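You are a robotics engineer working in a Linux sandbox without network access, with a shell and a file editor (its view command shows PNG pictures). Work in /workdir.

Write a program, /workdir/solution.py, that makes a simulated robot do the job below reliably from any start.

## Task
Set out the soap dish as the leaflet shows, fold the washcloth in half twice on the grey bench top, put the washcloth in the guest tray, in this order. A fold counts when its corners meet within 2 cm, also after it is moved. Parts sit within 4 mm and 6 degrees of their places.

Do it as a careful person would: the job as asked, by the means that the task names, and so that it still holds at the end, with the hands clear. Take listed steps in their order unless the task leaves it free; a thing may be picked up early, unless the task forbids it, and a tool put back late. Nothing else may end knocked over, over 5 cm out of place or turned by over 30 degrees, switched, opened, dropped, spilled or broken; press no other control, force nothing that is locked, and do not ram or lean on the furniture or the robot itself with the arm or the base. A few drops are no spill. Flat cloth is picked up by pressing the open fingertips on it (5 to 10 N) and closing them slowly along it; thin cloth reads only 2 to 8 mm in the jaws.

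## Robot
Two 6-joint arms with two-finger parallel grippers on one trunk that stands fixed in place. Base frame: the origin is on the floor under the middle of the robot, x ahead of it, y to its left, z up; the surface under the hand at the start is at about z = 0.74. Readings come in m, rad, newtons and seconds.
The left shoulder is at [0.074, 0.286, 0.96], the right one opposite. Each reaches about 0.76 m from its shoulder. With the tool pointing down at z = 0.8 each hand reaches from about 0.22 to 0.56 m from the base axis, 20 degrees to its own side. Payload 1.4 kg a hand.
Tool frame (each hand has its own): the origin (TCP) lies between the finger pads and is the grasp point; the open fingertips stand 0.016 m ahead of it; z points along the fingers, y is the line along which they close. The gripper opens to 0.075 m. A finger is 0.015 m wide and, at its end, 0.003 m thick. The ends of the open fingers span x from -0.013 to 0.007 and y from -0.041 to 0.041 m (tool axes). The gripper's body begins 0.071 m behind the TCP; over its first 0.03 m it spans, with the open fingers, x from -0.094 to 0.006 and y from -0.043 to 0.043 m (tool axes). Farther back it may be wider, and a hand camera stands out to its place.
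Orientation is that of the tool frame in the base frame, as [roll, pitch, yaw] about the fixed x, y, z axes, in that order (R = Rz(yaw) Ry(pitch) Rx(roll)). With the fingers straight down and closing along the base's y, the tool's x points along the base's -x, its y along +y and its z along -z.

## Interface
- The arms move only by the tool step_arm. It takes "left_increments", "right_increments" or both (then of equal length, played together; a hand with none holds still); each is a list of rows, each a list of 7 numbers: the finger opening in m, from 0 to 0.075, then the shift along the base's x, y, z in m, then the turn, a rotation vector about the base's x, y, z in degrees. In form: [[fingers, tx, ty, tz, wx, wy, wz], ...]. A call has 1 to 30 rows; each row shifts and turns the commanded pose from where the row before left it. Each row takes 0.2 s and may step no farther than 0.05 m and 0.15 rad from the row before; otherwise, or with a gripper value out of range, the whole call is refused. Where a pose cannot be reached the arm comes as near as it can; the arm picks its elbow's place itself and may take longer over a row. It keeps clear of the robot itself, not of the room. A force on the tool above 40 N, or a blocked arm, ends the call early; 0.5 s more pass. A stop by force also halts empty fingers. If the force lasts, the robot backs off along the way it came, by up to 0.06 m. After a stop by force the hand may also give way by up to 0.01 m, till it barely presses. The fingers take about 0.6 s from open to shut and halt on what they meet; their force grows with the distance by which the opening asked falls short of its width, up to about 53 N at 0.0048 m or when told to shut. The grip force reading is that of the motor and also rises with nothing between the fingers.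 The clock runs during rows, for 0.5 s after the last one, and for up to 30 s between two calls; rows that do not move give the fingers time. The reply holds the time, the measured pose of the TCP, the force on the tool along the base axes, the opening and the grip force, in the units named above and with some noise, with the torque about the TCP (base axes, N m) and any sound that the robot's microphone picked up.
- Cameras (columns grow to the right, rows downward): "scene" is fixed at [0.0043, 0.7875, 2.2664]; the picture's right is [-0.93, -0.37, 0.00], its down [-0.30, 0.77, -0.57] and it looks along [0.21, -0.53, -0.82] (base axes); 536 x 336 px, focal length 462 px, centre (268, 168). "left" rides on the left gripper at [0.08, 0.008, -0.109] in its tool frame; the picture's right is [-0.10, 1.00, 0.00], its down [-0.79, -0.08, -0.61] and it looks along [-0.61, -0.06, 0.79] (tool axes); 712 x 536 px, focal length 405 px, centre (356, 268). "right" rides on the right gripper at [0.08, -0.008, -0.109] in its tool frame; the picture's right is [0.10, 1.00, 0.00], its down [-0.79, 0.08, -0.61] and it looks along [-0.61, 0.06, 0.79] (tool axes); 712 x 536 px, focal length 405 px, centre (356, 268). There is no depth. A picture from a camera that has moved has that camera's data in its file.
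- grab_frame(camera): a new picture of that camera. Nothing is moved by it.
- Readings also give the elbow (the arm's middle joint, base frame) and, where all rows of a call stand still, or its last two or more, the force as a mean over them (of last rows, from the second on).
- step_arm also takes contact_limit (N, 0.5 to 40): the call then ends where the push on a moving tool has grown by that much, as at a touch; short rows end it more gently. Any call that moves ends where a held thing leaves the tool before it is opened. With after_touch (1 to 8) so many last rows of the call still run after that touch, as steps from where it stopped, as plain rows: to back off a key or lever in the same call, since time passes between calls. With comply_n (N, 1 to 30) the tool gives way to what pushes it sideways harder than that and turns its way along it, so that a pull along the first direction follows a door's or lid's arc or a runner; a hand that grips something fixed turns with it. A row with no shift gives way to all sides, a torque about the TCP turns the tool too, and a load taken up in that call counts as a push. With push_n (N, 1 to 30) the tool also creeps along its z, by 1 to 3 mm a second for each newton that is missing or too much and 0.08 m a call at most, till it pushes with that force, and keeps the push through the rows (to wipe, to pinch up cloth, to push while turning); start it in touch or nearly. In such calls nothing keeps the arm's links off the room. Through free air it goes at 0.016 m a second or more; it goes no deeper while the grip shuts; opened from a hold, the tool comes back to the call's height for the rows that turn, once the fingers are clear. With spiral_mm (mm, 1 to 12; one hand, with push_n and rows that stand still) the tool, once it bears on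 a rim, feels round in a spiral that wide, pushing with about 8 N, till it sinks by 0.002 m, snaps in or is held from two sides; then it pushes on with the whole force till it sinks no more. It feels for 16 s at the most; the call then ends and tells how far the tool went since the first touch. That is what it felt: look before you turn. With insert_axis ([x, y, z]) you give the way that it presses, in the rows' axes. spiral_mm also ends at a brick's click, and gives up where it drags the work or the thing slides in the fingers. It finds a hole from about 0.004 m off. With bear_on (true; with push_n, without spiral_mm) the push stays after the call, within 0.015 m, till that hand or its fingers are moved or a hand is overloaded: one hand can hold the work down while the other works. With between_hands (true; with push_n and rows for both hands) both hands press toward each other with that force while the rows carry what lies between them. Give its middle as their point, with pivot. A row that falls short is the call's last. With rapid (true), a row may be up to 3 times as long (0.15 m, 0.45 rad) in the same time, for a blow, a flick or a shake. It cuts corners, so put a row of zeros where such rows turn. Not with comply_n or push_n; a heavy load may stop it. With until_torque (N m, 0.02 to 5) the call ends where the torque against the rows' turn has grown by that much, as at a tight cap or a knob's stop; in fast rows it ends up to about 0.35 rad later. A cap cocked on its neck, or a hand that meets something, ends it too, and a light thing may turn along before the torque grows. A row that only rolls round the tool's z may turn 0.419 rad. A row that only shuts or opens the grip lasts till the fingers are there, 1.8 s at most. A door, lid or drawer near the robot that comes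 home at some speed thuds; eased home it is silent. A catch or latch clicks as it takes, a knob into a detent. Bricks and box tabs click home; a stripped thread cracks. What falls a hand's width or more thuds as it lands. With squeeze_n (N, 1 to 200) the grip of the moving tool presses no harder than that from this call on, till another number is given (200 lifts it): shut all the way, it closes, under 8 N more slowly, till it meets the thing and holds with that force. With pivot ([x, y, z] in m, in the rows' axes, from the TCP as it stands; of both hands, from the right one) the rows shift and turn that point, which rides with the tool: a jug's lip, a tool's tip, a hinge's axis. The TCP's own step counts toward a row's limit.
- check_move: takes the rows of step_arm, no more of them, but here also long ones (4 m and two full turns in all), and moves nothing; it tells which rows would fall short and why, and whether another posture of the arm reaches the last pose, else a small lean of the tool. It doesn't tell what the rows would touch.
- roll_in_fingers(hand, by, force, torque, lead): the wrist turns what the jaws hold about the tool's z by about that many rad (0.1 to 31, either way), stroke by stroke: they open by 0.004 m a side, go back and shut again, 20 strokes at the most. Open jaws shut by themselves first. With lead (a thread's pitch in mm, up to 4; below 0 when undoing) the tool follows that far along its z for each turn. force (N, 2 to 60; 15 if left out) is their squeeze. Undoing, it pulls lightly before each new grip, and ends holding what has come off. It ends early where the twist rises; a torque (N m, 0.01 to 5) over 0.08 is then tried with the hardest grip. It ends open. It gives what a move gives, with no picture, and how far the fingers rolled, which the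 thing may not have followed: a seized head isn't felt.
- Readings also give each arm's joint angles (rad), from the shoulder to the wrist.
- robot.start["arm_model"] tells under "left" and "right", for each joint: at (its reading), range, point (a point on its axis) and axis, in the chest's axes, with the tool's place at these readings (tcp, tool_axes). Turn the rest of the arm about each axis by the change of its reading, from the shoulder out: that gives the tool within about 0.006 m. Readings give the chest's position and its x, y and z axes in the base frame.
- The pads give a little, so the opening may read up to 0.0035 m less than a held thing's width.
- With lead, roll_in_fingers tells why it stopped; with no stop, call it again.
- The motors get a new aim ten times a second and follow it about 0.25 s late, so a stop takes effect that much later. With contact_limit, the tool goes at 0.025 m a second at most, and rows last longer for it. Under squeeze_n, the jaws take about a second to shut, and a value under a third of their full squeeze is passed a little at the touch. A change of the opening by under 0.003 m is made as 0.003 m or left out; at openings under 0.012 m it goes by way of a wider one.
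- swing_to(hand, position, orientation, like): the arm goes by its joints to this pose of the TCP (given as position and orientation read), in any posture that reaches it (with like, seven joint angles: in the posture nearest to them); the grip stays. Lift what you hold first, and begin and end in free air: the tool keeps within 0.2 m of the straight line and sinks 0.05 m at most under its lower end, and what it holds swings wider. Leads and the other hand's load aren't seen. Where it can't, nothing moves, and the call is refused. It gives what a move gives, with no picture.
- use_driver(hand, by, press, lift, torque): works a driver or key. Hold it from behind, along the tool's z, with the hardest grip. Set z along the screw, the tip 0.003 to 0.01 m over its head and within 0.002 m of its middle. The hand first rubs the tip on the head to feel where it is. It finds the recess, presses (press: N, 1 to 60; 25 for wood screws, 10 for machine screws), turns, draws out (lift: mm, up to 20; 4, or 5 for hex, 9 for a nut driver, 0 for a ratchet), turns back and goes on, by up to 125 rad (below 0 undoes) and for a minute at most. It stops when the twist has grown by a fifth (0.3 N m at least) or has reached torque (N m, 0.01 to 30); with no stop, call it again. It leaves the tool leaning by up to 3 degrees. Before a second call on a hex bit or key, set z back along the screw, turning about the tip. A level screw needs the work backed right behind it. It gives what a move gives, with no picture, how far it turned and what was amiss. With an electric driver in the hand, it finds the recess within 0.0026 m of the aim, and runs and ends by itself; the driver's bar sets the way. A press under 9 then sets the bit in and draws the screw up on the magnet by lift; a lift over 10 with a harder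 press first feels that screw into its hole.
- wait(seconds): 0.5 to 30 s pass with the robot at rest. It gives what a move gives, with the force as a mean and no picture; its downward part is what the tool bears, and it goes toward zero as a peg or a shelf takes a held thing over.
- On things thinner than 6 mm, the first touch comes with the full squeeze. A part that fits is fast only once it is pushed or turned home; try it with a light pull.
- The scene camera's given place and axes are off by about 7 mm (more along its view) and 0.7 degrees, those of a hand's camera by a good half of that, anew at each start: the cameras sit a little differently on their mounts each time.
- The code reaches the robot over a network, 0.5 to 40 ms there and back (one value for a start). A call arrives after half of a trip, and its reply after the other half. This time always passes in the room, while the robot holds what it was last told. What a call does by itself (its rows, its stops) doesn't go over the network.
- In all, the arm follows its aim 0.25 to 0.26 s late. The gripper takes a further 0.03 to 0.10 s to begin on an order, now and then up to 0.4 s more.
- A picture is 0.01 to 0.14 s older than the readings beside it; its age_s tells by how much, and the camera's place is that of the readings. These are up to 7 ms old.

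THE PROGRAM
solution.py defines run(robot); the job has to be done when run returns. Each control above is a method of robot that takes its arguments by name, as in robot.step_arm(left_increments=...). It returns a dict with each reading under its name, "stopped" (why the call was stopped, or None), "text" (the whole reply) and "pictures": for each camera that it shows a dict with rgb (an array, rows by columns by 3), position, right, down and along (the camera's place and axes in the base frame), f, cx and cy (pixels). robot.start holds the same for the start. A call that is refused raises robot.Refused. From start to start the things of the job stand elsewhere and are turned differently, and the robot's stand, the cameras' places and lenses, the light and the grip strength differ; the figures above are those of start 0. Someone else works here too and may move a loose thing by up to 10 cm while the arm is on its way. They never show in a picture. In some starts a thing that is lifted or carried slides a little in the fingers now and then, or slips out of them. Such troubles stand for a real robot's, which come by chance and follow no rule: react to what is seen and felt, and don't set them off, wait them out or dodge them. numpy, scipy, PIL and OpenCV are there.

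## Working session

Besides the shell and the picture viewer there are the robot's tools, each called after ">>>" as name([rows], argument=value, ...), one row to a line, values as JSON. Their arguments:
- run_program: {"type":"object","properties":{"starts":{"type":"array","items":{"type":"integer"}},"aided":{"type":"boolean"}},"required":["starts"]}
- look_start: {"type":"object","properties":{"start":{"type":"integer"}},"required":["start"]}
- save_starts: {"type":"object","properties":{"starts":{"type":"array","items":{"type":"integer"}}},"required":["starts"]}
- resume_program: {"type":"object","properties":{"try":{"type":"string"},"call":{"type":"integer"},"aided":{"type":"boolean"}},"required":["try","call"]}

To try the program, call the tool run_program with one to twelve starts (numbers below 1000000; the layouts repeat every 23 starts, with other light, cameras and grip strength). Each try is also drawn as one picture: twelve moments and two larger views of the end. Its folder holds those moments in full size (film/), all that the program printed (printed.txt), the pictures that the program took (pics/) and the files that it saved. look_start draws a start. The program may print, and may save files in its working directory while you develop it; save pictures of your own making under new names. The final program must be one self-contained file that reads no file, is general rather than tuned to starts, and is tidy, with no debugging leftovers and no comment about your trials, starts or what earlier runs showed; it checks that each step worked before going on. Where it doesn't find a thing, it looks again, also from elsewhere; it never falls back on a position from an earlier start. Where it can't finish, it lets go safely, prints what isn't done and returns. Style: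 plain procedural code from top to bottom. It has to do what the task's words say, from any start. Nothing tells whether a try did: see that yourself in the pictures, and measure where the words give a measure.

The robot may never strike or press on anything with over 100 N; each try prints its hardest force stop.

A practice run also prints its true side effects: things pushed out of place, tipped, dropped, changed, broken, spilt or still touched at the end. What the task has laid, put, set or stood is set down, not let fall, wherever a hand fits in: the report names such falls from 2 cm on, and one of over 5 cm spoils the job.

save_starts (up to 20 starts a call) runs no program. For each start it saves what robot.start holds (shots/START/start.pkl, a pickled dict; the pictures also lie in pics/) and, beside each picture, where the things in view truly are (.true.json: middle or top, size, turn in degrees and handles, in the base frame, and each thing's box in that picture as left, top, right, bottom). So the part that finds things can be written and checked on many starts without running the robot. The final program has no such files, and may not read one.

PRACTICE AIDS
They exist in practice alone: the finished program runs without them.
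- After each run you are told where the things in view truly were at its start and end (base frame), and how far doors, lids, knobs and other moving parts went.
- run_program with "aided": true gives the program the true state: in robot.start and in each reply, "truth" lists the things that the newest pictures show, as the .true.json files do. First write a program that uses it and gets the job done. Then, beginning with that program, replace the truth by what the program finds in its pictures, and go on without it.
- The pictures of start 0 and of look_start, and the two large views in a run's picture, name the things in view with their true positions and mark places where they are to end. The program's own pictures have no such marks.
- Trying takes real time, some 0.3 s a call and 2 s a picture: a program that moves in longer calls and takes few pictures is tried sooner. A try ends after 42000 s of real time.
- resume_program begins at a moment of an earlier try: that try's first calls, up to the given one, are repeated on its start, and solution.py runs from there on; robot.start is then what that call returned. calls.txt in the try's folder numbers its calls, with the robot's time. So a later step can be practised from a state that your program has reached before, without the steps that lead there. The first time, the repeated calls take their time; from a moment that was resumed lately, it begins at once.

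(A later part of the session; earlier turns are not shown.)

```bash
cd /workdir && ls && wc -l src/*.py
```

```text
dev
pics
runs
shots
solution.py
src
start0
view
  402 src/10_arm.py
  469 src/20_see.py
  175 src/30_survey.py
  453 src/40_parts.py
  475 src/50_cloth.py
 1974 total
```

```bash
cd /workdir && cat src/10_arm.py
```

```text
"""Sets out the soap dish, folds the washcloth in half twice and lays it in the guest tray.

The arms' readings are some degrees off, so both arms are first calibrated on pictures of the
tray. Every thing is then measured again from close by before it is taken or set down, and each
step is checked in a new picture. Lengths are in m, angles in rad, places in the base frame.
"""
import cv2
import numpy as np
from scipy import ndimage
from scipy.optimize import least_squares
from scipy.spatial.transform import Rotation

HANDS = ("left", "right")
OTHER = {"left": "right", "right": "left"}
BENCH_Z = 0.74
UP = np.array([0.0, 0.0, 1.0])
DEG = np.pi / 180

ROBOT = {}    # the link to the robot and its last reply
ARM = {}      # by hand: model, calibration and state of the command
THINGS = {}   # by name: where the thing was last measured
MARKS = {}    # by name: the things that haven't been moved since, as landmarks
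SIGHTS = []   # measurements of landmarks, for the calibration
BENCH = {}    # the bench top's front and left edges


# ------------------------------------------------------------------ geometry

def turn(vector):
    return cv2.Rodrigues(np.asarray(vector, float))[0]


def turn_of(matrix):
    return Rotation.from_matrix(matrix).as_rotvec()


def yaw_matrix(yaw):
    return turn([0, 0, yaw])


def yaw_of(matrix):
    return np.arctan2(matrix[1, 0], matrix[0, 0])


def wrap(angle, period=2 * np.pi):
    return (angle + period / 2) % period - period / 2


def unit(vector):
    return vector / (np.linalg.norm(vector, axis=-1, keepdims=True) + 1e-12)


def heading(yaw):
    return np.array([np.cos(yaw), np.sin(yaw), 0.0])


def compose(a, b):
    """Poses are pairs of a position and a rotation matrix."""
    return a[0] + a[1] @ b[0], a[1] @ b[1]


def inverse(a):
    return -a[1].T @ a[0], a[1].T


def flat_pose(x, y, z, yaw):
    return np.array([x, y, z], float), yaw_matrix(yaw)


def apart(a, b, lever=0.06):
    """The distance of two poses, with their turn counted at this lever."""
    return np.linalg.norm(np.r_[a[0] - b[0], lever * turn_of(a[1] @ b[1].T)])


def raised(pose, height):
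    return pose[0] + height * UP, pose[1]


# ------------------------------------------------------------------ the arms

JOINTS = [0, 1, 3, 4, 5, 6]
UPRIGHT = np.array([0, 0, 1, 1, 1, 0]) * np.pi / 2
DOWN = np.diag([-1.0, 1.0, -1.0])
TIP = np.array([-0.001, 0.0, 0.016])   # between the fingertips, in the tool frame
OPEN = 0.075
FRICTION = np.array([0.0055, 0.021, 0.016, 0.010, 0.009, 0.010])   # how far a joint trails
STIFFNESS = np.array([80.0, 80.0, 80.0, 10.0, 10.0, 10.0])         # of the joints, in N m/rad

# Spread of an arm's errors: joint zeros, shift and tilt of its base, shift and turn of its hand, sag.
ERROR_SPREAD = np.r_[np.array([1, 1.5, 1.5, 3, 3, 3]) * DEG, [0.008] * 3, [0.6 * DEG] * 2,
                     [0.003] * 3, [1.5 * DEG] * 3, [0.02] * 2]


def tool_axes(yaw, lean=0.0, side=0.0):
    """Fingers down and closing across the heading yaw; lean tips them towards that heading."""
    return yaw_matrix(yaw) @ turn([side, 0, 0]) @ turn([0, -lean, 0]) @ DOWN


def chain(hand, q):
    """The model's TCP pose at these joint angles, with a point and the axis of each joint."""
    arm = ARM[hand]
    pose, points, axes = (np.zeros(3), np.eye(3)), [], []
    for point, axis, angle in zip(arm["point"], arm["axis"], q - arm["at"]):
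        points.append(pose[0] + pose[1] @ point)
        axes.append(pose[1] @ axis)
        step = turn(axis * angle)
        pose = compose(pose, (point - step @ point, step))
    return compose(pose, arm["tcp"]), np.array(points), np.array(axes)


def model_joints(hand, positions, axes):
    """Joint angles that give these TCP poses in the model; a stretched arm where too far."""
    tcp, points, joint_axes = ARM[hand]["upright"]
    wrist = np.array([points[3, 0], points[3, 1], points[4, 2]])
    fore = points[3] - points[2]
    upper, lower = np.linalg.norm(points[2] - points[1]), np.linalg.norm(fore)
    w = positions + axes @ (DOWN.T @ (wrist - tcp[0])) - np.r_[points[0, :2], points[1, 2]]
    swing = np.arctan2(w[:, 1], w[:, 0])
    local = Rotation.from_rotvec(np.outer(-swing, UP)).as_matrix() @ axes @ DOWN.T
    pitch = np.arctan2(local[:, 0, 2], local[:, 2, 2])
    tilt = -np.arcsin(np.clip(local[:, 1, 2], -1, 1))
    roll = np.arctan2(local[:, 1, 0], local[:, 1, 1])
    drop = points[3, 2] - wrist[2]
    out = np.hypot(w[:, 0], w[:, 1]) - (points[1, 0] - points[0, 0]) + drop * np.sin(pitch)
    high = w[:, 2] + drop * np.cos(pitch)
    bend = np.arccos(np.clip((out ** 2 + high ** 2 - upper ** 2 - lower ** 2) / (2 * upper * lower), -1, 1))
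    shoulder = np.arctan2(out, high) - np.arctan2(lower * np.sin(bend), upper + lower * np.cos(bend))
    elbow = bend - np.arctan2(fore[0], fore[2])
    return UPRIGHT + np.c_[swing * np.sign(joint_axes[0, 2]), shoulder, elbow, pitch - shoulder - elbow,
                           tilt * np.sign(joint_axes[4, 0]), roll * np.sign(joint_axes[5, 2])]


def sag_levers(q):
    """Rough level distance of the wrist from the shoulder and from the elbow."""
    fore = 0.25 * np.sin(q[..., 1] + q[..., 2] - 0.24)
    return np.stack([0.26 * np.sin(q[..., 1]) + fore - 0.35, fore - 0.2], -1)


def error_frames(hand):
    error, shoulder = ARM[hand]["error"], ARM[hand]["upright"][1][1]
    tilt = turn([error[9], error[10], 0])
    return (shoulder - tilt @ shoulder + error[6:9], tilt), (TIP + error[11:14], turn(error[14:17]))


def tip_pose(hand, q, with_twists=False):
    """Calibrated pose of the fingertips; on request also its twist for each of the arm's errors."""
    error, levers = ARM[hand]["error"], sag_levers(q)
    base, mount = error_frames(hand)
    tcp, points, axes = chain(hand, q + error[:6] + np.r_[0, error[17:] * levers, 0, 0, 0])
    pose = compose(compose(base, tcp), mount)
    if not with_twists:
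        return pose
    joints = np.c_[np.cross(axes, pose[0] - base[0] - points @ base[1].T), axes]
    level, none = np.eye(3)[:2], np.zeros((3, 3))
    return pose, np.r_[joints, np.c_[np.eye(3), none], np.c_[np.cross(level, pose[0] - points[1]), level],
                       np.c_[pose[1].T, none], np.c_[none, pose[1].T], joints[1:3] * levers[:, None]].T


def joints_for(hand, poses):
    """Joint readings that put the fingertips at these poses, and how much room the joints have left."""
    error = ARM[hand]["error"]
    base, mount = (inverse(frame) for frame in error_frames(hand))
    positions, axes = np.array([p[0] for p in poses]), np.array([p[1] for p in poses])
    q = model_joints(hand, (positions + axes @ mount[0]) @ base[1].T + base[0], base[1] @ axes @ mount[1])
    q -= error[:6]
    q[:, 1:3] -= error[17:] * sag_levers(q)
    low, high = ARM[hand]["range"].T
    return np.clip(q, low, high), np.minimum(q - low, high - q).min(1)


def in_reach(hand, poses, room=0.03):
    return joints_for(hand, poses)[1].min() > room


def hand_pose(hand):
    return tip_pose(hand, ARM[hand]["q"])


def read_tcp(reply, hand):
    return (np.array(reply[hand + "_position"]),
            Rotation.from_euler("xyz", reply[hand + "_orientation"]).as_matrix())


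def take_reading(reply):
    ROBOT["reply"] = reply
    for hand in HANDS:
        arm, (position, axes) = ARM[hand], read_tcp(reply, hand)
        q = model_joints(hand, position[None], axes[None])[0]
        arm.update(lead=arm["lead"] + arm.get("q", q) - q, q=q, width=reply[hand + "_grip_width"])


def camera_pose(picture):
    axes = np.array([picture["right"], picture["down"], picture["along"]], float).T
    return np.array(picture["position"], float), Rotation.from_matrix(axes).as_matrix()


def set_up(robot):
    ROBOT["link"] = robot
    for store in (THINGS, MARKS, SIGHTS, BENCH):
        store.clear()
    start = robot.start
    chest = np.array(start["chest position"])
    for hand in HANDS:
        model = start["arm_model"][hand]
        limits = np.array(model["range"])[JOINTS] + np.outer(FRICTION + 0.012, [1, -1])
        limits[2, 0] = 0.55   # the elbow stays a little bent
        tips = compose(read_tcp(start, hand), (TIP, np.eye(3)))
        ARM[hand] = {
            "at": np.array(model["at"])[JOINTS], "range": limits,
            "point": np.array(model["point"])[JOINTS] + chest, "axis": unit(np.array(model["axis"])[JOINTS]),
            "tcp": (np.array(model["tcp"]) + chest, Rotation.from_matrix(np.array(model["tool_axes"]).T).as_matrix()),
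            "camera": compose(inverse(tips), camera_pose(start["pictures"][hand])),
            "error": np.zeros(len(ERROR_SPREAD)), "grip": OPEN}
        forget_lead(hand)
        ARM[hand]["upright"] = chain(hand, UPRIGHT)
    take_reading(start)


# ------------------------------------------------------------------ moving

def forget_lead(hand):
    """After a stop the command stands about at the reading, until the joints show how they trail it."""
    ARM[hand].update(lead=np.zeros(6), bias=np.zeros(6), unsure=np.ones(6, bool))


def send(rows, **options):
    """Plays rows for one or both hands and tells whether they ran in full."""
    count = len(next(iter(rows.values())))
    for first in range(0, count, 30):
        lists = {hand + "_increments": np.asarray(part[first:first + 30], float).tolist()
                 for hand, part in rows.items()}
        reply = ROBOT["link"].step_arm(**lists, **options)
        take_reading(reply)
        if reply["stopped"] or "out of reach" in reply["text"]:
            for hand in rows:
                forget_lead(hand)
            return False
    return True


def still_rows(openings):
    return [[opening, 0, 0, 0, 0, 0, 0] for opening in openings]


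def rows_along(hand, commands):
    """Rows that take the hand's command through these joint angles."""
    arm = ARM[hand]
    poses = [chain(hand, q)[0] for q in [arm["q"] + arm["lead"], *commands]]
    return np.array([np.r_[arm["grip"], b[0] - a[0], turn_of(b[1] @ a[1].T) / DEG] for a, b in zip(poses, poses[1:])])


def send_commands(commands, rest=1, **options):
    rows = {hand: rows_along(hand, path) for hand, path in commands.items()}
    sizes = np.max([np.maximum(np.linalg.norm(r[:, 1:4], axis=1) / 0.049, np.linalg.norm(r[:, 4:], axis=1) / 8.4)
                    for r in rows.values()], axis=0)
    pieces = sizes.astype(int) + 1
    for hand, part in rows.items():
        part[:, 1:] /= pieces[:, None]
        rows[hand] = list(np.repeat(part, pieces, axis=0)) + still_rows([ARM[hand]["grip"]] * rest)
    if not send(rows, **options):
        return False
    for hand, path in commands.items():
        ARM[hand]["lead"] = path[-1] - ARM[hand]["q"]
    return True


def follow(paths, touching=False, push=0.0, rest=1, **options):
    """Takes the joints along these paths. Each command leads its joint by what friction holds back,
    and by as much more as presses the fingertips down with the force push."""
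    commands, ways, biases, before = {}, {}, {}, {hand: ARM[hand]["q"] for hand in paths}
    for hand, path in paths.items():
        aim, lead, way = ARM[hand]["q"], ARM[hand]["lead"] - ARM[hand]["bias"], np.zeros(6)
        biases[hand] = -push * tip_pose(hand, path[-1], True)[1][2, :6] / STIFFNESS
        commands[hand] = []
        for q in path:
            moves = abs(q - aim) > 0.0015
            way = np.where(moves, np.sign(q - aim), way)
            pull = np.clip(way * lead, 0.85 * FRICTION, 2.5 * FRICTION) if len(path) == 1 else FRICTION
            lead = np.where(moves, way * pull, lead)
            aim = np.where(moves, q, aim)
            commands[hand].append(aim + lead + biases[hand])
        ways[hand] = way
    if not send_commands(commands, rest, **options):
        return False
    for hand in paths:
        arm = ARM[hand]
        arm["bias"] = biases[hand]
        if not touching and not push:
            gone = abs(arm["q"] - before[hand]) * (ways[hand] != 0)
            trust = (gone > 0.004) * np.where(arm["unsure"], 1.0, np.where(gone > 0.1, 0.6, 0.2))
            arm["lead"] += trust * (ways[hand] * FRICTION - arm["lead"])
            arm["unsure"] &= trust == 0
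    return True


def eased(count):
    """Fractions of a move that starts briskly and ends gently."""
    share = np.arange(1, count + 1) / count
    return np.sin(share * np.pi / 2) if count > 2 else share


def between(a, b, share):
    return a[0] + share * (b[0] - a[0]), turn(share * turn_of(b[1] @ a[1].T)) @ a[1]


def move(targets, step=0.025, within=None, **options):
    """Moves the fingertips in straight lines; with within, goes on until they are that near."""
    starts = {hand: hand_pose(hand) for hand in targets}
    count = 1 + int(max(max(np.linalg.norm(pose[0] - starts[hand][0]) / step,
                            np.linalg.norm(turn_of(pose[1] @ starts[hand][1].T)) / 0.1)
                        for hand, pose in targets.items()))
    done = follow({hand: joints_for(hand, [between(starts[hand], pose, s) for s in eased(count)])[0]
                   for hand, pose in targets.items()}, **options)
    for hand, pose in targets.items() if within else ():
        settle(hand, pose, within)
    return done


def miss(hand, pose):
    return apart(hand_pose(hand), pose)


def nudge(hand, point, shift, yaw=0.0):
    """Shifts a point that rides with the hand by a little, and turns it. The wrist sticks least, so it does
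    the work; the shoulder joins in only to change the height."""
    pose, twists = tip_pose(hand, ARM[hand]["q"], True)
    speeds = np.r_[twists[:3, :6] + np.cross(twists[3:, :6].T, point - pose[0]).T, twists[5:, :6]]
    aims, joints = ([0, 1, 2, 3], [1, 3, 4, 5]) if shift[2] else ([0, 1, 3], [3, 4, 5])
    q, (low, high) = ARM[hand]["q"].copy(), ARM[hand]["range"].T
    q[joints] += np.linalg.solve(speeds[np.ix_(aims, joints)], np.r_[shift, yaw][aims])
    if (q < low - 0.005).any() or (q > high + 0.005).any():
        q = joints_for(hand, [(pose[0] + shift, yaw_matrix(yaw) @ pose[1])])[0][0]
    return follow({hand: [np.clip(q, low, high)]})


def settle(hand, pose, within):
    """Makes up for what the fingertips still miss of a pose near by, till they are about this near to it."""
    for slack in within * np.array([1, 1, 1, 1.3, 1.7, 2.5]):
        now = hand_pose(hand)
        shift, twist = pose[0] - now[0], turn_of(pose[1] @ now[1].T)
        if np.linalg.norm(shift) > 0.016 or np.linalg.norm(twist[:2]) > 25 * slack:
            follow({hand: joints_for(hand, [pose])[0]})
        elif np.linalg.norm([*shift, 0.04 * twist[2]]) > slack:
            nudge(hand, now[0], shift * [1, 1, abs(shift[2]) > 0.7 * slack], twist[2])
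        else:
            break


def press(hands, force):
    """Lowers the fingertips onto what is just beneath them, and presses with this force."""
    for _ in range(5):
        before = {hand: hand_pose(hand) for hand in hands}
        follow({hand: joints_for(hand, [raised(before[hand], -0.001)])[0] for hand in hands}, push=force, rest=0)
        if all(before[hand][0][2] - hand_pose(hand)[0][2] < 0.0015 for hand in hands):
            break


def travel(hand, pose, height=0.0):
    """Goes to a pose by the joints; on the way the fingertips keep above height and both ends."""
    for _ in range(3):
        now, width = hand_pose(hand), ARM[hand]["width"]
        far = np.linalg.norm((pose[0] - now[0])[:2]) > 0.03 or np.linalg.norm(turn_of(pose[1] @ now[1].T)) > 0.4
        floor = max(min(now[0][2], pose[0][2]), height if far else 0.0)
        stops = [ARM[hand]["q"]] + [lifted_joints(hand, end, floor) for end in (now, pose)]
        stops.append(joints_for(hand, [pose])[0][0])
        path = []
        for leg, (a, b) in enumerate(zip(stops, stops[1:])):
            size = np.max(abs(b - a) / [0.08, 0.08, 0.1, 0.12, 0.12, 0.13])
            for share in eased(int(size * 1.3) + 2) if size > 0.02 else ():
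                q = a + share * (b - a)
                path.append(lifted_joints(hand, tip_pose(hand, q), floor) if leg == 1 else q)
        if not path or follow({hand: path}, rest=2):
            return True
        if ARM[hand]["grip"] == 0 and ARM[hand]["width"] < 0.7 * width:
            break   # what it held is gone
    return False


def lifted_joints(hand, pose, floor=0.0):
    """Joint angles for this pose, raised to floor if lower; the tool tips outwards to spare the arm."""
    position = np.r_[pose[0][:2], max(pose[0][2], floor)]
    outwards = unit(np.cross(position - ARM[hand]["point"][0], UP))
    tips = np.arange(0, 1.2, 0.01)
    q, room = joints_for(hand, [(position, turn(outwards * tip) @ pose[1]) for tip in tips])
    return q[np.argmin(tips + 20 * np.maximum(-room, 0) + np.maximum(0.85 - q[:, 2], 0))]


def set_grip(hand, opening, rows=4, **options):
    ARM[hand]["grip"] = opening
    return any(send({hand: still_rows([opening] * rows)}, **options) for _ in range(3))


def back_off(hand, height=0.05):
    move({hand: tip_pose(hand, lifted_joints(hand, raised(hand_pose(hand), height)))}, 0.012)


def park(hand):
    """Takes the arm out to its own side, clear of the other one."""
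    yaw = (0.35 if hand == "left" else -0.35)
    pose = np.r_[ARM[hand]["point"][0][:2], 0.98] + 0.22 * heading(yaw), tool_axes(yaw, 5 * DEG)
    if np.linalg.norm(hand_pose(hand)[0] - pose[0]) > 0.04:
        travel(hand, pose, 0.87)
```

```bash
cd /workdir && cat src/50_cloth.py
```

```text
# ------------------------------------------------------------------ seeing the cloth

SIDE = 0.272    # of the cloth when it lies flat
FINE = 0.001    # cell of its outline


def cloth_outline(views, middle, level=0.002, span=0.3):
    """The outline of the green patch near middle that all the views agree on: points 1 mm apart,
    anticlockwise, and for each whether it is the cloth's own edge and not that of a view."""
    grid = grid_over(middle[:2] - span, middle[:2] + span, FINE)
    green, seen = np.ones(grid.shape[:2], bool), np.zeros(grid.shape[:2], bool)
    for view in views:
        view = view | {"blind": ndimage.maximum_filter(view["blind"], 15)}
        tone, shown = from_above(view, cv2.blur(shade(view, GREEN), (3, 3)), BENCH_Z + level, grid)
        green &= (tone > 0.27) | (shown == 0)
        seen |= shown > 0
    mask = cv2.morphologyEx((green & seen).astype(np.uint8), cv2.MORPH_CLOSE, np.ones((3, 3)))
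    _, labels, stats, centres = cv2.connectedComponentsWithStats(cv2.morphologyEx(mask, cv2.MORPH_OPEN, np.ones((3, 3))))
    pieces = (stats[:, cv2.CC_STAT_AREA] > 800) & (np.linalg.norm(centres * FINE - span, axis=1) < 0.2)
    mask = (pieces[labels] & (labels > 0)).astype(np.uint8)
    if not mask.any():
        return None
    mask |= cv2.fillConvexPoly(0 * mask, cv2.convexHull(cv2.findNonZero(mask)), 1) & ~seen
    contour = max(cv2.findContours(mask, cv2.RETR_EXTERNAL, cv2.CHAIN_APPROX_NONE)[0], key=cv2.contourArea)
    if cv2.contourArea(contour) * FINE ** 2 < 0.004:
        return None
    columns, rows = contour[::-1 if cv2.contourArea(contour, True) > 0 else 1, 0].T
    points = ndimage.gaussian_filter1d(grid[rows, columns], 1.0, axis=0, mode="wrap")
    along = np.cumsum(np.linalg.norm(points - np.roll(points, 1, 0), axis=1))
    even = np.searchsorted(along, np.arange(0, along[-1], FINE))
    sure = ndimage.minimum_filter(seen, 7, mode="constant")[rows, columns]
    return {"points": points[even], "sure": sure[even], "middle": np.r_[(points.min(0) + points.max(0)) / 2, BENCH_Z]}


def sharp_corners(outline):
    """The outline's sharp corners: place, heading into the cloth, and how unlike a square's corner each is."""
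    points = outline["points"] @ [1, 1j]
    legs = {count: (np.roll(points, -count) - points, np.roll(points, count) - points) for count in (12, 32)}
    near, far = (np.angle(behind / (ahead + 1e-9)) % (2 * np.pi) for ahead, behind in legs.values())
    sharp = (near + far == ndimage.minimum_filter1d(near + far, 41, mode="wrap")) & (np.maximum(near, far) < 135 * DEG)
    sharp &= ndimage.minimum_filter1d(outline["sure"], 25, mode="wrap") & (bench_margin(outline["points"]) > -0.005)
    return [{"place": np.r_[outline["points"][i], BENCH_Z], "inwards": np.angle(legs[32][0][i]) + far[i] / 2,
             "cost": (max(near[i] - 95 * DEG, 0) / (15 * DEG)) ** 2 + ((far[i] - 90 * DEG) / (25 * DEG)) ** 2}
            for i in np.flatnonzero(sharp)]


def box_of(outline, yaw=0.0):
    """The four straight sides that follow an outline, as a box whose x axis is near yaw: its pose, size and
    corners (near right, far right, far left, near left), and how far the outline strays from it."""
    points = outline["points"]
    angle = cv2.minAreaRect((points * 1000).astype(np.float32))[2] * DEG
    axes = yaw_matrix(yaw + wrap(angle - yaw, np.pi / 2))[:2, :2]
    local = points @ axes
    low, high = local.min(0), local.max(0)
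    lines = {}
    for axis in (0, 1):
        inner = outline["sure"] & (abs(local[:, 1 - axis] - (low + high)[1 - axis] / 2) < 0.42 * (high - low)[1 - axis])
        for end, edge in ((-1, low[axis]), (1, high[axis])):
            side = local[inner & (abs(local[:, axis] - edge) < 0.25 * (high - low)[axis])]
            lines[axis, end] = np.polyfit(side[:, 1 - axis], side[:, axis], 1) if len(side) > 30 else (0.0, edge)
    corners = []
    for sx, sy in ((-1, -1), (1, -1), (1, 1), (-1, 1)):
        (a, b), (c, d) = lines[0, sx], lines[1, sy]
        corners.append(axes @ np.linalg.solve([[1, -a], [-c, 1]], [b, d]))
    corners = np.c_[corners, np.full(4, BENCH_Z)]
    along, across = np.array([[-1, 1, 1, -1], [-1, -1, 1, 1]]) @ corners / 2
    both = unit(along) + unit(np.cross(across, UP))
    strays = [abs(cv2.pointPolygonTest(corners[:, :2].astype(np.float32), point, True))
              for point in points[outline["sure"]].tolist()]
    return {"pose": (corners.mean(0), yaw_matrix(np.arctan2(both[1], both[0]))), "corners": corners,
            "size": np.linalg.norm([along, across], axis=1), "stray": max(strays, default=1.0),
            "gaps": np.linalg.norm(points - corners[:, None, :2], axis=2).min(1)}


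def look_at_cloth(middle, distance=0.42, level=0.002, above=5 * DEG):
    """The cloth's outline in pictures from both hands, with the fingers shut and out of the way."""
    for _ in range(3):
        views = []
        for hand in HANDS:
            ARM[hand]["grip"] = 0.0
            views.append(go_look(hand, np.r_[middle[:2], BENCH_Z], distance, lean=-25 * DEG, above=above))
        outline = cloth_outline([view for view in views if view], middle, level)
        if not outline or np.linalg.norm((outline["middle"] - middle)[:2]) < 0.06:
            break
        middle = outline["middle"]
    return outline


def find_cloth():
    """Looks for the cloth where the fixed camera shows it, and then all over the bench."""
    for hand in HANDS:
        park(hand)
    middle = work_place(SIDE / 2)
    rough = cloth_outline([look("scene")], middle, span=0.36)
    for place in ([rough["middle"]] if rough else []) + [middle, middle - 0.15 * Y, middle + 0.15 * Y]:
        outline = look_at_cloth(place)
        if outline:
            return outline
    return None


def work_place(half_width):
    """The middle of the free part of the bench that both hands reach, for a cloth of this half width."""
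    position, axes = THINGS["tray"]
    tray_edge = position[1] + abs(axes[1, :2]) @ SHAPES["tray"]["size"][:2] / 2
    y = min(max(0.02, tray_edge + half_width + 0.04), BENCH["left"] - half_width - 0.03)
    return np.array([max(BENCH["front"] + 0.17, 0.39), y, BENCH_Z])


def fold_place(half_width):
    """Where the middle of a fold is laid down, with the rest of the cloth beyond it."""
    return np.array([max(BENCH["front"] + 0.05, 0.315), work_place(half_width)[1], BENCH_Z])


# ------------------------------------------------------------------ handling the cloth

TRY = {}


def pinch_pose(hand, point, yaw, least=10 * DEG):
    """The fingertips' pose for a pinch at this point, leaning as little as the reach allows; or None."""
    for lean in np.arange(least, 33 * DEG, 2 * DEG):
        pose = point, tool_axes(yaw, lean)
        if in_reach(hand, [pose, raised(pose, 0.06)], 0.06):
            return pose
    return None


def glide(stops, step=0.02, **options):
    """Takes the fingertips through these poses without a halt, tipping the tools where the reach needs it."""
    last, paths = {hand: hand_pose(hand) for hand in stops[0]}, {hand: [] for hand in stops[0]}
    for stop in stops:
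        count = 1 + int(max(apart(last[hand], pose, 0.18) for hand, pose in stop.items()) / step)
        for hand, pose in stop.items():
            paths[hand] += [lifted_joints(hand, between(last[hand], pose, (i + 1) / count)) for i in range(count)]
        last = stop
    return follow(paths, **options)


def shifted(poses, shift):
    return {hand: (pose[0] + shift, pose[1]) for hand, pose in poses.items()}


def tipped(pose, way, tilt):
    """The pose with the fingers tipped so that they point along way."""
    return pose[0], turn(np.cross(way, UP) * tilt) @ pose[1]


def holds_cloth(hands):
    return all(ARM[hand]["width"] > 0.001 for hand in hands)


def hover_over(hand, pose, opening, level=0.002, height=0.06):
    """Goes over a place where the cloth is to be pinched, and gives its outline as seen from there."""
    ARM[hand]["grip"] = opening
    travel(hand, raised(pose, height), 0.84)
    return cloth_outline([still_look(hand)], pose[0], level)


def poise(poses):
    """Brings the fingertips to these poses with care that both stand equally high."""
    move(poses, 0.012)
    for slack in (0.0015, 0.0015, 0.0018, 0.0022, 0.003):
        off = {hand: joints_for(hand, [pose])[0] for hand, pose in poses.items() if apart(hand_pose(hand), pose, 0.12) > slack}
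        if off:
            follow(off)


def shut_slowly(hands):
    widths = {hand: min(ARM[hand]["width"], ARM[hand]["grip"]) for hand in hands}
    steps = np.arange(1, 3 + max(max(widths.values()) - 0.012, 0) // 0.004) * 0.004
    return send({hand: still_rows(list(np.where(width - steps > 0.0119, width - steps, 0.0)) + [0.0, 0.0])
                 for hand, width in widths.items()}, squeeze_n=200)


def pinch(poses, thickness=0.003, force=7):
    """Presses the open fingertips on the cloth and closes them slowly along it."""
    poise(shifted(poses, (thickness + 0.007) * UP))
    dbg("over", pinch_log(poses))
    move(shifted(poses, (thickness - 0.002) * UP), 0.005, touching=True)
    for _ in range(3):
        press(poses, force)
        dbg("pressed", pinch_log(poses))
        if shut_slowly(poses):
            break
    dbg("closed", pinch_log(poses))
    for hand in poses:
        ARM[hand]["grip"] = 0.0
    return holds_cloth(poses)


def release(hands, opening=0.03):
    """Opens the fingers on cloth that lies on something, and draws them back clear of it."""
    for hand in hands:
        ARM[hand]["grip"] = opening
    for _ in range(2):
        if send({hand: still_rows([opening] * 3) for hand in hands}):
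            break
    poses = {hand: hand_pose(hand) for hand in hands}
    glide([{hand: (pose[0] + 0.06 * UP - 0.07 * pose[1][:, 2] * [1, 1, 0], pose[1]) for hand, pose in poses.items()}], 0.014)


def drape(ends, way, path):
    """Lays down cloth that hangs from the hands, so that it trails behind them. They go along way to the
    poses ends; path tells how far before and how high over these they pass."""
    stops = [shifted(ends, height * UP - before * way) for before, height in path]
    glide(stops[:1], rest=3)
    dbg("hanging", cloth_log("hanging"), [ps(hand_pose(hand)) for hand in ends])
    glide(stops[1:], 0.015)
    dbg("draped", pinch_log(stops[-1]), cloth_log("draped"))
    held = holds_cloth(ends)
    release(ends)
    return held


def path_onto_bench(length, thickness):
    """A path for drape that drags the lower edge a good way, so that no corner stays tucked under."""
    return [(length + 0.085, length + 0.022), (length + 0.06, length - 0.008), (length, length - 0.032),
            (0.04, 0.04), (0.0, 0.008 + thickness)]


# ------------------------------------------------------------------ spreading the cloth

def corner_grip(hand, corner, way):
    """How to pinch a corner so that it lies untwisted once the hands have drawn the cloth along way:
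    the cost, the pose of the pinch and the hand's last heading; None if out of reach."""
    last = np.angle(-way[0] + (-1j if hand == "left" else 1j))
    for cost, twist in enumerate((TRY[hand] + np.array([0, 20, -20, 45, -45, 70, -70, 90, -90])) * DEG):
        inset = 0.022 + 0.003 * abs(np.sin(2 * twist)) - 0.003 * np.sin(twist) ** 2
        point = corner["place"] + inset * heading(corner["inwards"] - 10 * DEG * np.sin(2 * twist))
        pose = pinch_pose(hand, point, corner["inwards"] + twist, 10 * DEG if point[0] > 0.27 else 4 * DEG)
        if pose and abs(wrap(last + twist)) < 100 * DEG:
            return corner["cost"] + 0.3 * cost, pose, wrap(last + twist)
    return None


def choose_corners(outline, tried):
    """The two corners of the outline that most likely are the ends of one of the cloth's edges."""
    corners, plans = sharp_corners(outline), []
    for left in corners:
        for right in corners:
            edge = left["place"] - right["place"]
            if not 0.16 < np.linalg.norm(edge) < SIDE + 0.02 or unit(edge)[1] < 0.4:
                continue
            way = X * np.sign(np.cross(edge, outline["points"].mean(0) @ np.eye(2, 3) - right["place"])[2])
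            grips = corner_grip("left", left, way), corner_grip("right", right, way)
            repeats = sum(np.linalg.norm([left["place"] - a, right["place"] - b]) < 0.03 for a, b in tried)
            if all(grips):
                cost = grips[0][0] + grips[1][0] - np.linalg.norm(edge) / 0.02 - 6 * unit(edge)[1] + repeats
                plans.append((cost, {"left": left, "right": right}, way))
    dbg("corners", [(c["place"][:2].round(3).tolist(), round(c["inwards"] / DEG), round(float(c["cost"]), 1)) for c in corners])
    dbg("pairs", [(round(float(p[0]), 1), p[1]["left"]["place"][:2].round(3).tolist(), p[1]["right"]["place"][:2].round(3).tolist(), p[2][0]) for p in plans])
    return min(plans, key=lambda plan: plan[0])[1:] if plans else None


def grip_from_close(hand, corner, way):
    """Goes over a corner and chooses the pinch anew from what shows there."""
    outline = hover_over(hand, corner_grip(hand, corner, way)[1], 0.03)
    near = [c for c in (sharp_corners(outline) if outline else []) if np.linalg.norm(c["place"] - corner["place"]) < 0.025]
    dbg("corner", hand, corner, near)
    return near and corner_grip(hand, min(near, key=lambda c: c["cost"]), way)


def spread(corners, way):
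    """Lifts the cloth by two corners, stretches their edge and draws it down flat onto the bench."""
    yaws, missing = {}, HANDS
    park("right")
    for _ in range(3):
        grips = {hand: grip_from_close(hand, corners[hand], way) for hand in missing}
        if not all(grips.values()):
            break
        yaws |= {hand: grip[2] for hand, grip in grips.items()}
        poses = {hand: grip[1] for hand, grip in grips.items()}
        pinch(poses)
        glide([shifted(poses, 0.025 * UP)], 0.01)
        missing = [hand for hand in HANDS if not holds_cloth([hand])]
        if not missing:
            break
    if missing:
        return release(HANDS)
    middle = work_place(SIDE / 2)

    def stretched(x, z, half, share):
        return {hand: (np.array([x, middle[1] + side * half, z]), tool_axes(share * yaws[hand], 10 * DEG))
                for hand, side in zip(HANDS, (1, -1))}

    glide([{hand: raised(hand_pose(hand), 0.08) for hand in HANDS}, stretched(0.37, 1.04, 0.11, 0.4)])
    glide([stretched(0.37, 1.04, 0.12, 0.8)], 0.012)
    dbg("stretched", hand_pose("left")[0] - hand_pose("right")[0])
    drape(stretched(middle[0] + 0.12 * way[0], BENCH_Z, 0.12, 0.8), way,
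          [(0.27, 0.29), (0.245, 0.235), (0.115, 0.085), (0.0, 0.012)])


# ------------------------------------------------------------------ folding the cloth

def box_near(outline, box):
    """The box as a closer look shows it, if it still lies there."""
    seen = outline and box_of(outline, yaw_of(box["pose"][1]))
    dbg("box near", bx(seen))
    return seen if seen and np.linalg.norm(seen["pose"][0] - box["pose"][0]) < 0.03 else None


def close_view(hand, box):
    """A close picture from one hand that shows all of the box."""
    middle, ARM[hand]["grip"] = box["pose"][0], 0.0
    swing = yaw_of(box["pose"][1]) - bearing(hand, middle)
    return go_look(hand, middle, 0.14 + 0.6 * box["size"].max(), swing, -12 * DEG, above=16 * DEG)


def box_in(view, box, level):
    return view and box_near(cloth_outline([view], box["pose"][0], level), box)


def side_grip(hand, box):
    """The pose for a pinch at the middle of the box's left or right side."""
    side = 1 if hand == "left" else -1
    axes = box["pose"][1]
    point = box["corners"][[2, 3] if hand == "left" else [0, 1]].mean(0) + axes @ [TRY["offset1"], -side * 0.02, 0]
    return pinch_pose(hand, point, yaw_of(axes) - side * np.pi / 2, 12 * DEG)


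def pinch_sides(box, opening):
    poses = {}
    for hand in HANDS:
        pose = side_grip(hand, box)
        seen = pose and box_near(hover_over(hand, pose, opening), box)
        poses[hand] = seen and side_grip(hand, seen)
        if not poses[hand]:
            return None
    dbg("fold 1 at", [ps(p) for p in poses.values()])
    if pinch(poses):
        dbg("pinched", cloth_log("pinched"), look("left") and look("right") and "")
        return poses
    return release(HANDS)


def fold_first(box):
    """Pinches the flat cloth at the middle of both sides, lifts it till the halves hang together, and lays it down."""
    poses = pinch_sides(box, TRY["opening1"])
    if not poses:
        return False
    length = SIDE / 2 - TRY["opening1"] / 2 + 0.003
    glide([shifted(poses, (length + 0.025) * UP)])
    half = np.linalg.norm(poses["left"][0] - poses["right"][0]) / 2 + 0.001
    middle = fold_place(SIDE / 2)
    ends = {hand: tipped((middle + side * half * Y, tool_axes(-side * np.pi / 2, 12 * DEG)), X, TRY["tilt1"] * DEG)
            for hand, side in zip(HANDS, (1, -1))}
    return drape(ends, -X, path_onto_bench(length, 0.006))


def slide(grip, frame, goal, thickness):
    """Presses the left hand's open fingertips on the cloth and slides it, so that frame comes to goal."""
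    ARM["left"]["grip"] = 0.07
    travel("left", raised(grip, 0.05), 0.84)
    poise({"left": raised(grip, thickness + 0.007)})
    move({"left": raised(grip, thickness - 0.002)}, 0.005, touching=True)
    press(["left"], 3)
    held = compose(inverse(frame), raised(grip, hand_pose("left")[0][2] - BENCH_Z))
    beyond = goal[0] + 0.007 * unit(goal[0] - frame[0]), goal[1]
    count = 2 + int(apart(frame, beyond, 0.1) / 0.008)
    poses = [compose(between(frame, beyond, (i + 1) / count), held) for i in range(count)]
    dbg("slide room", joints_for("left", poses)[1].min())
    follow({"left": joints_for("left", poses)[0]}, push=3)
    back_off("left", 0.06)


def over_the_edge(box):
    """Slides the strip till its left end stands out over the bench's edge, and gives its box there."""
    for _ in range(5):
        view = close_view("left", box)
        box = box_in(view, box, 0.006)
        if not box:
            return None
        (middle, axes), end, edge = box["pose"], box["corners"][[2, 3]].mean(0), BENCH["left"]
        if end[1] > edge - 0.03:
            edge = bench_edge([view], 1, edge - 0.025, edge + 0.025, (BENCH["front"] + 0.02, 0.55))
        dbg("overhang", end[1] - edge, edge)
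        if 0.016 < end[1] - edge < 0.036 and abs(yaw_of(axes)) < 6 * DEG:
            return box
        goal = flat_pose(fold_place(SIDE / 2)[0] + 0.052, edge + 0.026 - box["size"][1] / 2, BENCH_Z, 0)
        slide((end - 0.065 * axes[:, 1], axes @ tool_axes(-np.pi / 2, 5 * DEG)), box["pose"], goal, 0.006)
        box = box | {"pose": goal}
    return None


def fold_second(box):
    """Takes both layers of the strip's end where it stands out over the edge, and lays it on the other end."""
    box = over_the_edge(box)
    if not box:
        return False
    corners, way = box["corners"], -box["pose"][1][:, 1]
    start, end = (corners[far] + TRY["inset"] * unit(corners[near] - corners[far]) for far, near in ((2, 3), (1, 0)))
    upright, radius = tool_axes(yaw_of(box["pose"][1]), 10 * DEG), SIDE / 2 - 0.018
    grip = tipped((start + 0.018 * way + 0.005 * UP, upright), way, 55 * DEG)
    ARM["left"]["grip"] = 0.07
    travel("left", (grip[0] - 0.05 * way + 0.01 * UP, grip[1]), 0.84)
    poise({"left": grip})
    shut_slowly(["left"])
    ARM["left"]["grip"] = 0.0
    dbg("end gripped", look("left") and "", cloth_log("gripped"))
    if ARM["left"]["width"] < 0.003:
        release(["left"])
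        return False
    arc = [(-0.97, 0.25, -45), (-0.5, 0.72, -15), (0, 0.85, 10), (0.5, 0.68, 30), (0.85, 0.38, 45)]
    stops = [((start + end) / 2 + radius * (along * way + height * UP), tilt) for along, height, tilt in arc]
    stops.append((end - 0.018 * way + 0.018 * UP, TRY["tilt2"]))
    glide([{"left": tipped((point, upright), -way, tilt * DEG)} for point, tilt in stops], 0.013)
    dbg("end down", look("left") and "", cloth_log("down"))
    held = ARM["left"]["width"] > 0.003
    release(["left"], 0.016)
    return held


# ------------------------------------------------------------------ bringing the cloth to the tray

def way_in():
    """The middle of the tray's compartment, and the easiest way into it over one of its outer walls."""
    well, axes = compose(THINGS["tray"], flat_pose(0, WELL_Y, TRAY_FLOOR, 0))
    return well, max((axes @ way for way in (X, -X, Y)), key=lambda way: way @ heading(-72 * DEG))


def turn_to_tray(box):
    """Slides the folded cloth to a place beside the tray, so that its near side comes to face the tray."""
    box = box_in(close_view("left", box), box, 0.012)
    if not box:
        return None
    well, way = way_in()
    x = np.clip((well - 0.17 * way)[0], max(BENCH["front"] + 0.1, 0.36), 0.48)
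    goal = flat_pose(x, work_place(SIDE / 2)[1], BENCH_Z, np.pi / 2)
    slide(compose(box["pose"], (np.zeros(3), tool_axes(-80 * DEG, 12 * DEG))), box["pose"], goal, 0.012)
    return box | {"pose": goal}


def take_folded(box):
    """Pinches all layers at the middle of the side that the first fold made."""
    box = box_in(close_view("right", box), box, 0.012)
    if not box:
        return False
    inwards, (tilt, inset, opening) = box["pose"][1][:, 0], TRY["take"]
    point = box["corners"][[0, 3]].mean(0) + inset * inwards + opening / 2 * np.sin(tilt * DEG) * UP
    pose = tipped((point, tool_axes(yaw_of(box["pose"][1]) - np.pi / 2)), inwards, tilt * DEG)
    ARM["right"]["grip"] = opening
    travel("right", (point - 0.05 * pose[1][:, 2] + 0.02 * UP, pose[1]), 0.84)
    dbg("carry at", ps(pose), still_look("right") and "")
    if not pinch({"right": pose}, 0.002, 1.5):
        release(["right"])
        return False
    dbg("pinched", cloth_log("pinched"), look("right") and "")
    return True


def tow_into_tray():
    """Lifts the held side and draws the cloth over the tray's wall, so that its layers stay on each other."""
    well, way = way_in()
    start, axes = hand_pose("right")
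    height = TRY["tow"]
    marks = [start, start + (BENCH_Z + height - 0.01 - start[2]) * UP + 0.02 * unit(well - 0.17 * way - start)]
    marks += [well + along * way + up * UP for along, up in ((-0.17, height - 0.01), (-0.10, height - 0.005), (-0.05, 0.055), (0.012, 0.036), (0.052, 0.018))]
    behind, stops = unit(axes[:, 2] * [1, 1, 0]), []
    for a, b in zip(marks, marks[1:]):
        count = 1 + int(np.linalg.norm(b - a) / 0.011)
        for point in np.linspace(a, b, count + 1)[1:]:
            behind = unit(0.08 * behind - (b - a) * [1, 1, 0] / count)
            tilt = np.interp(np.linalg.norm(point - marks[-1]), (0.02, 0.12, 0.2), (20, 35, 42)) * DEG
            stops.append({"right": tipped((point, tool_axes(np.arctan2(-behind[0], behind[1]))), behind, tilt)})
    half = len(stops) - 10
    glide(stops[:half], 0.03)
    dbg("at wall", cloth_log("wall"), look("right") and "")
    glide(stops[half:], 0.03)
    dbg("in", pinch_log(stops[-1]), cloth_log("in"), look("right") and "")
    held = holds_cloth(["right"])
    release(["right"], 0.02)
    return held
```

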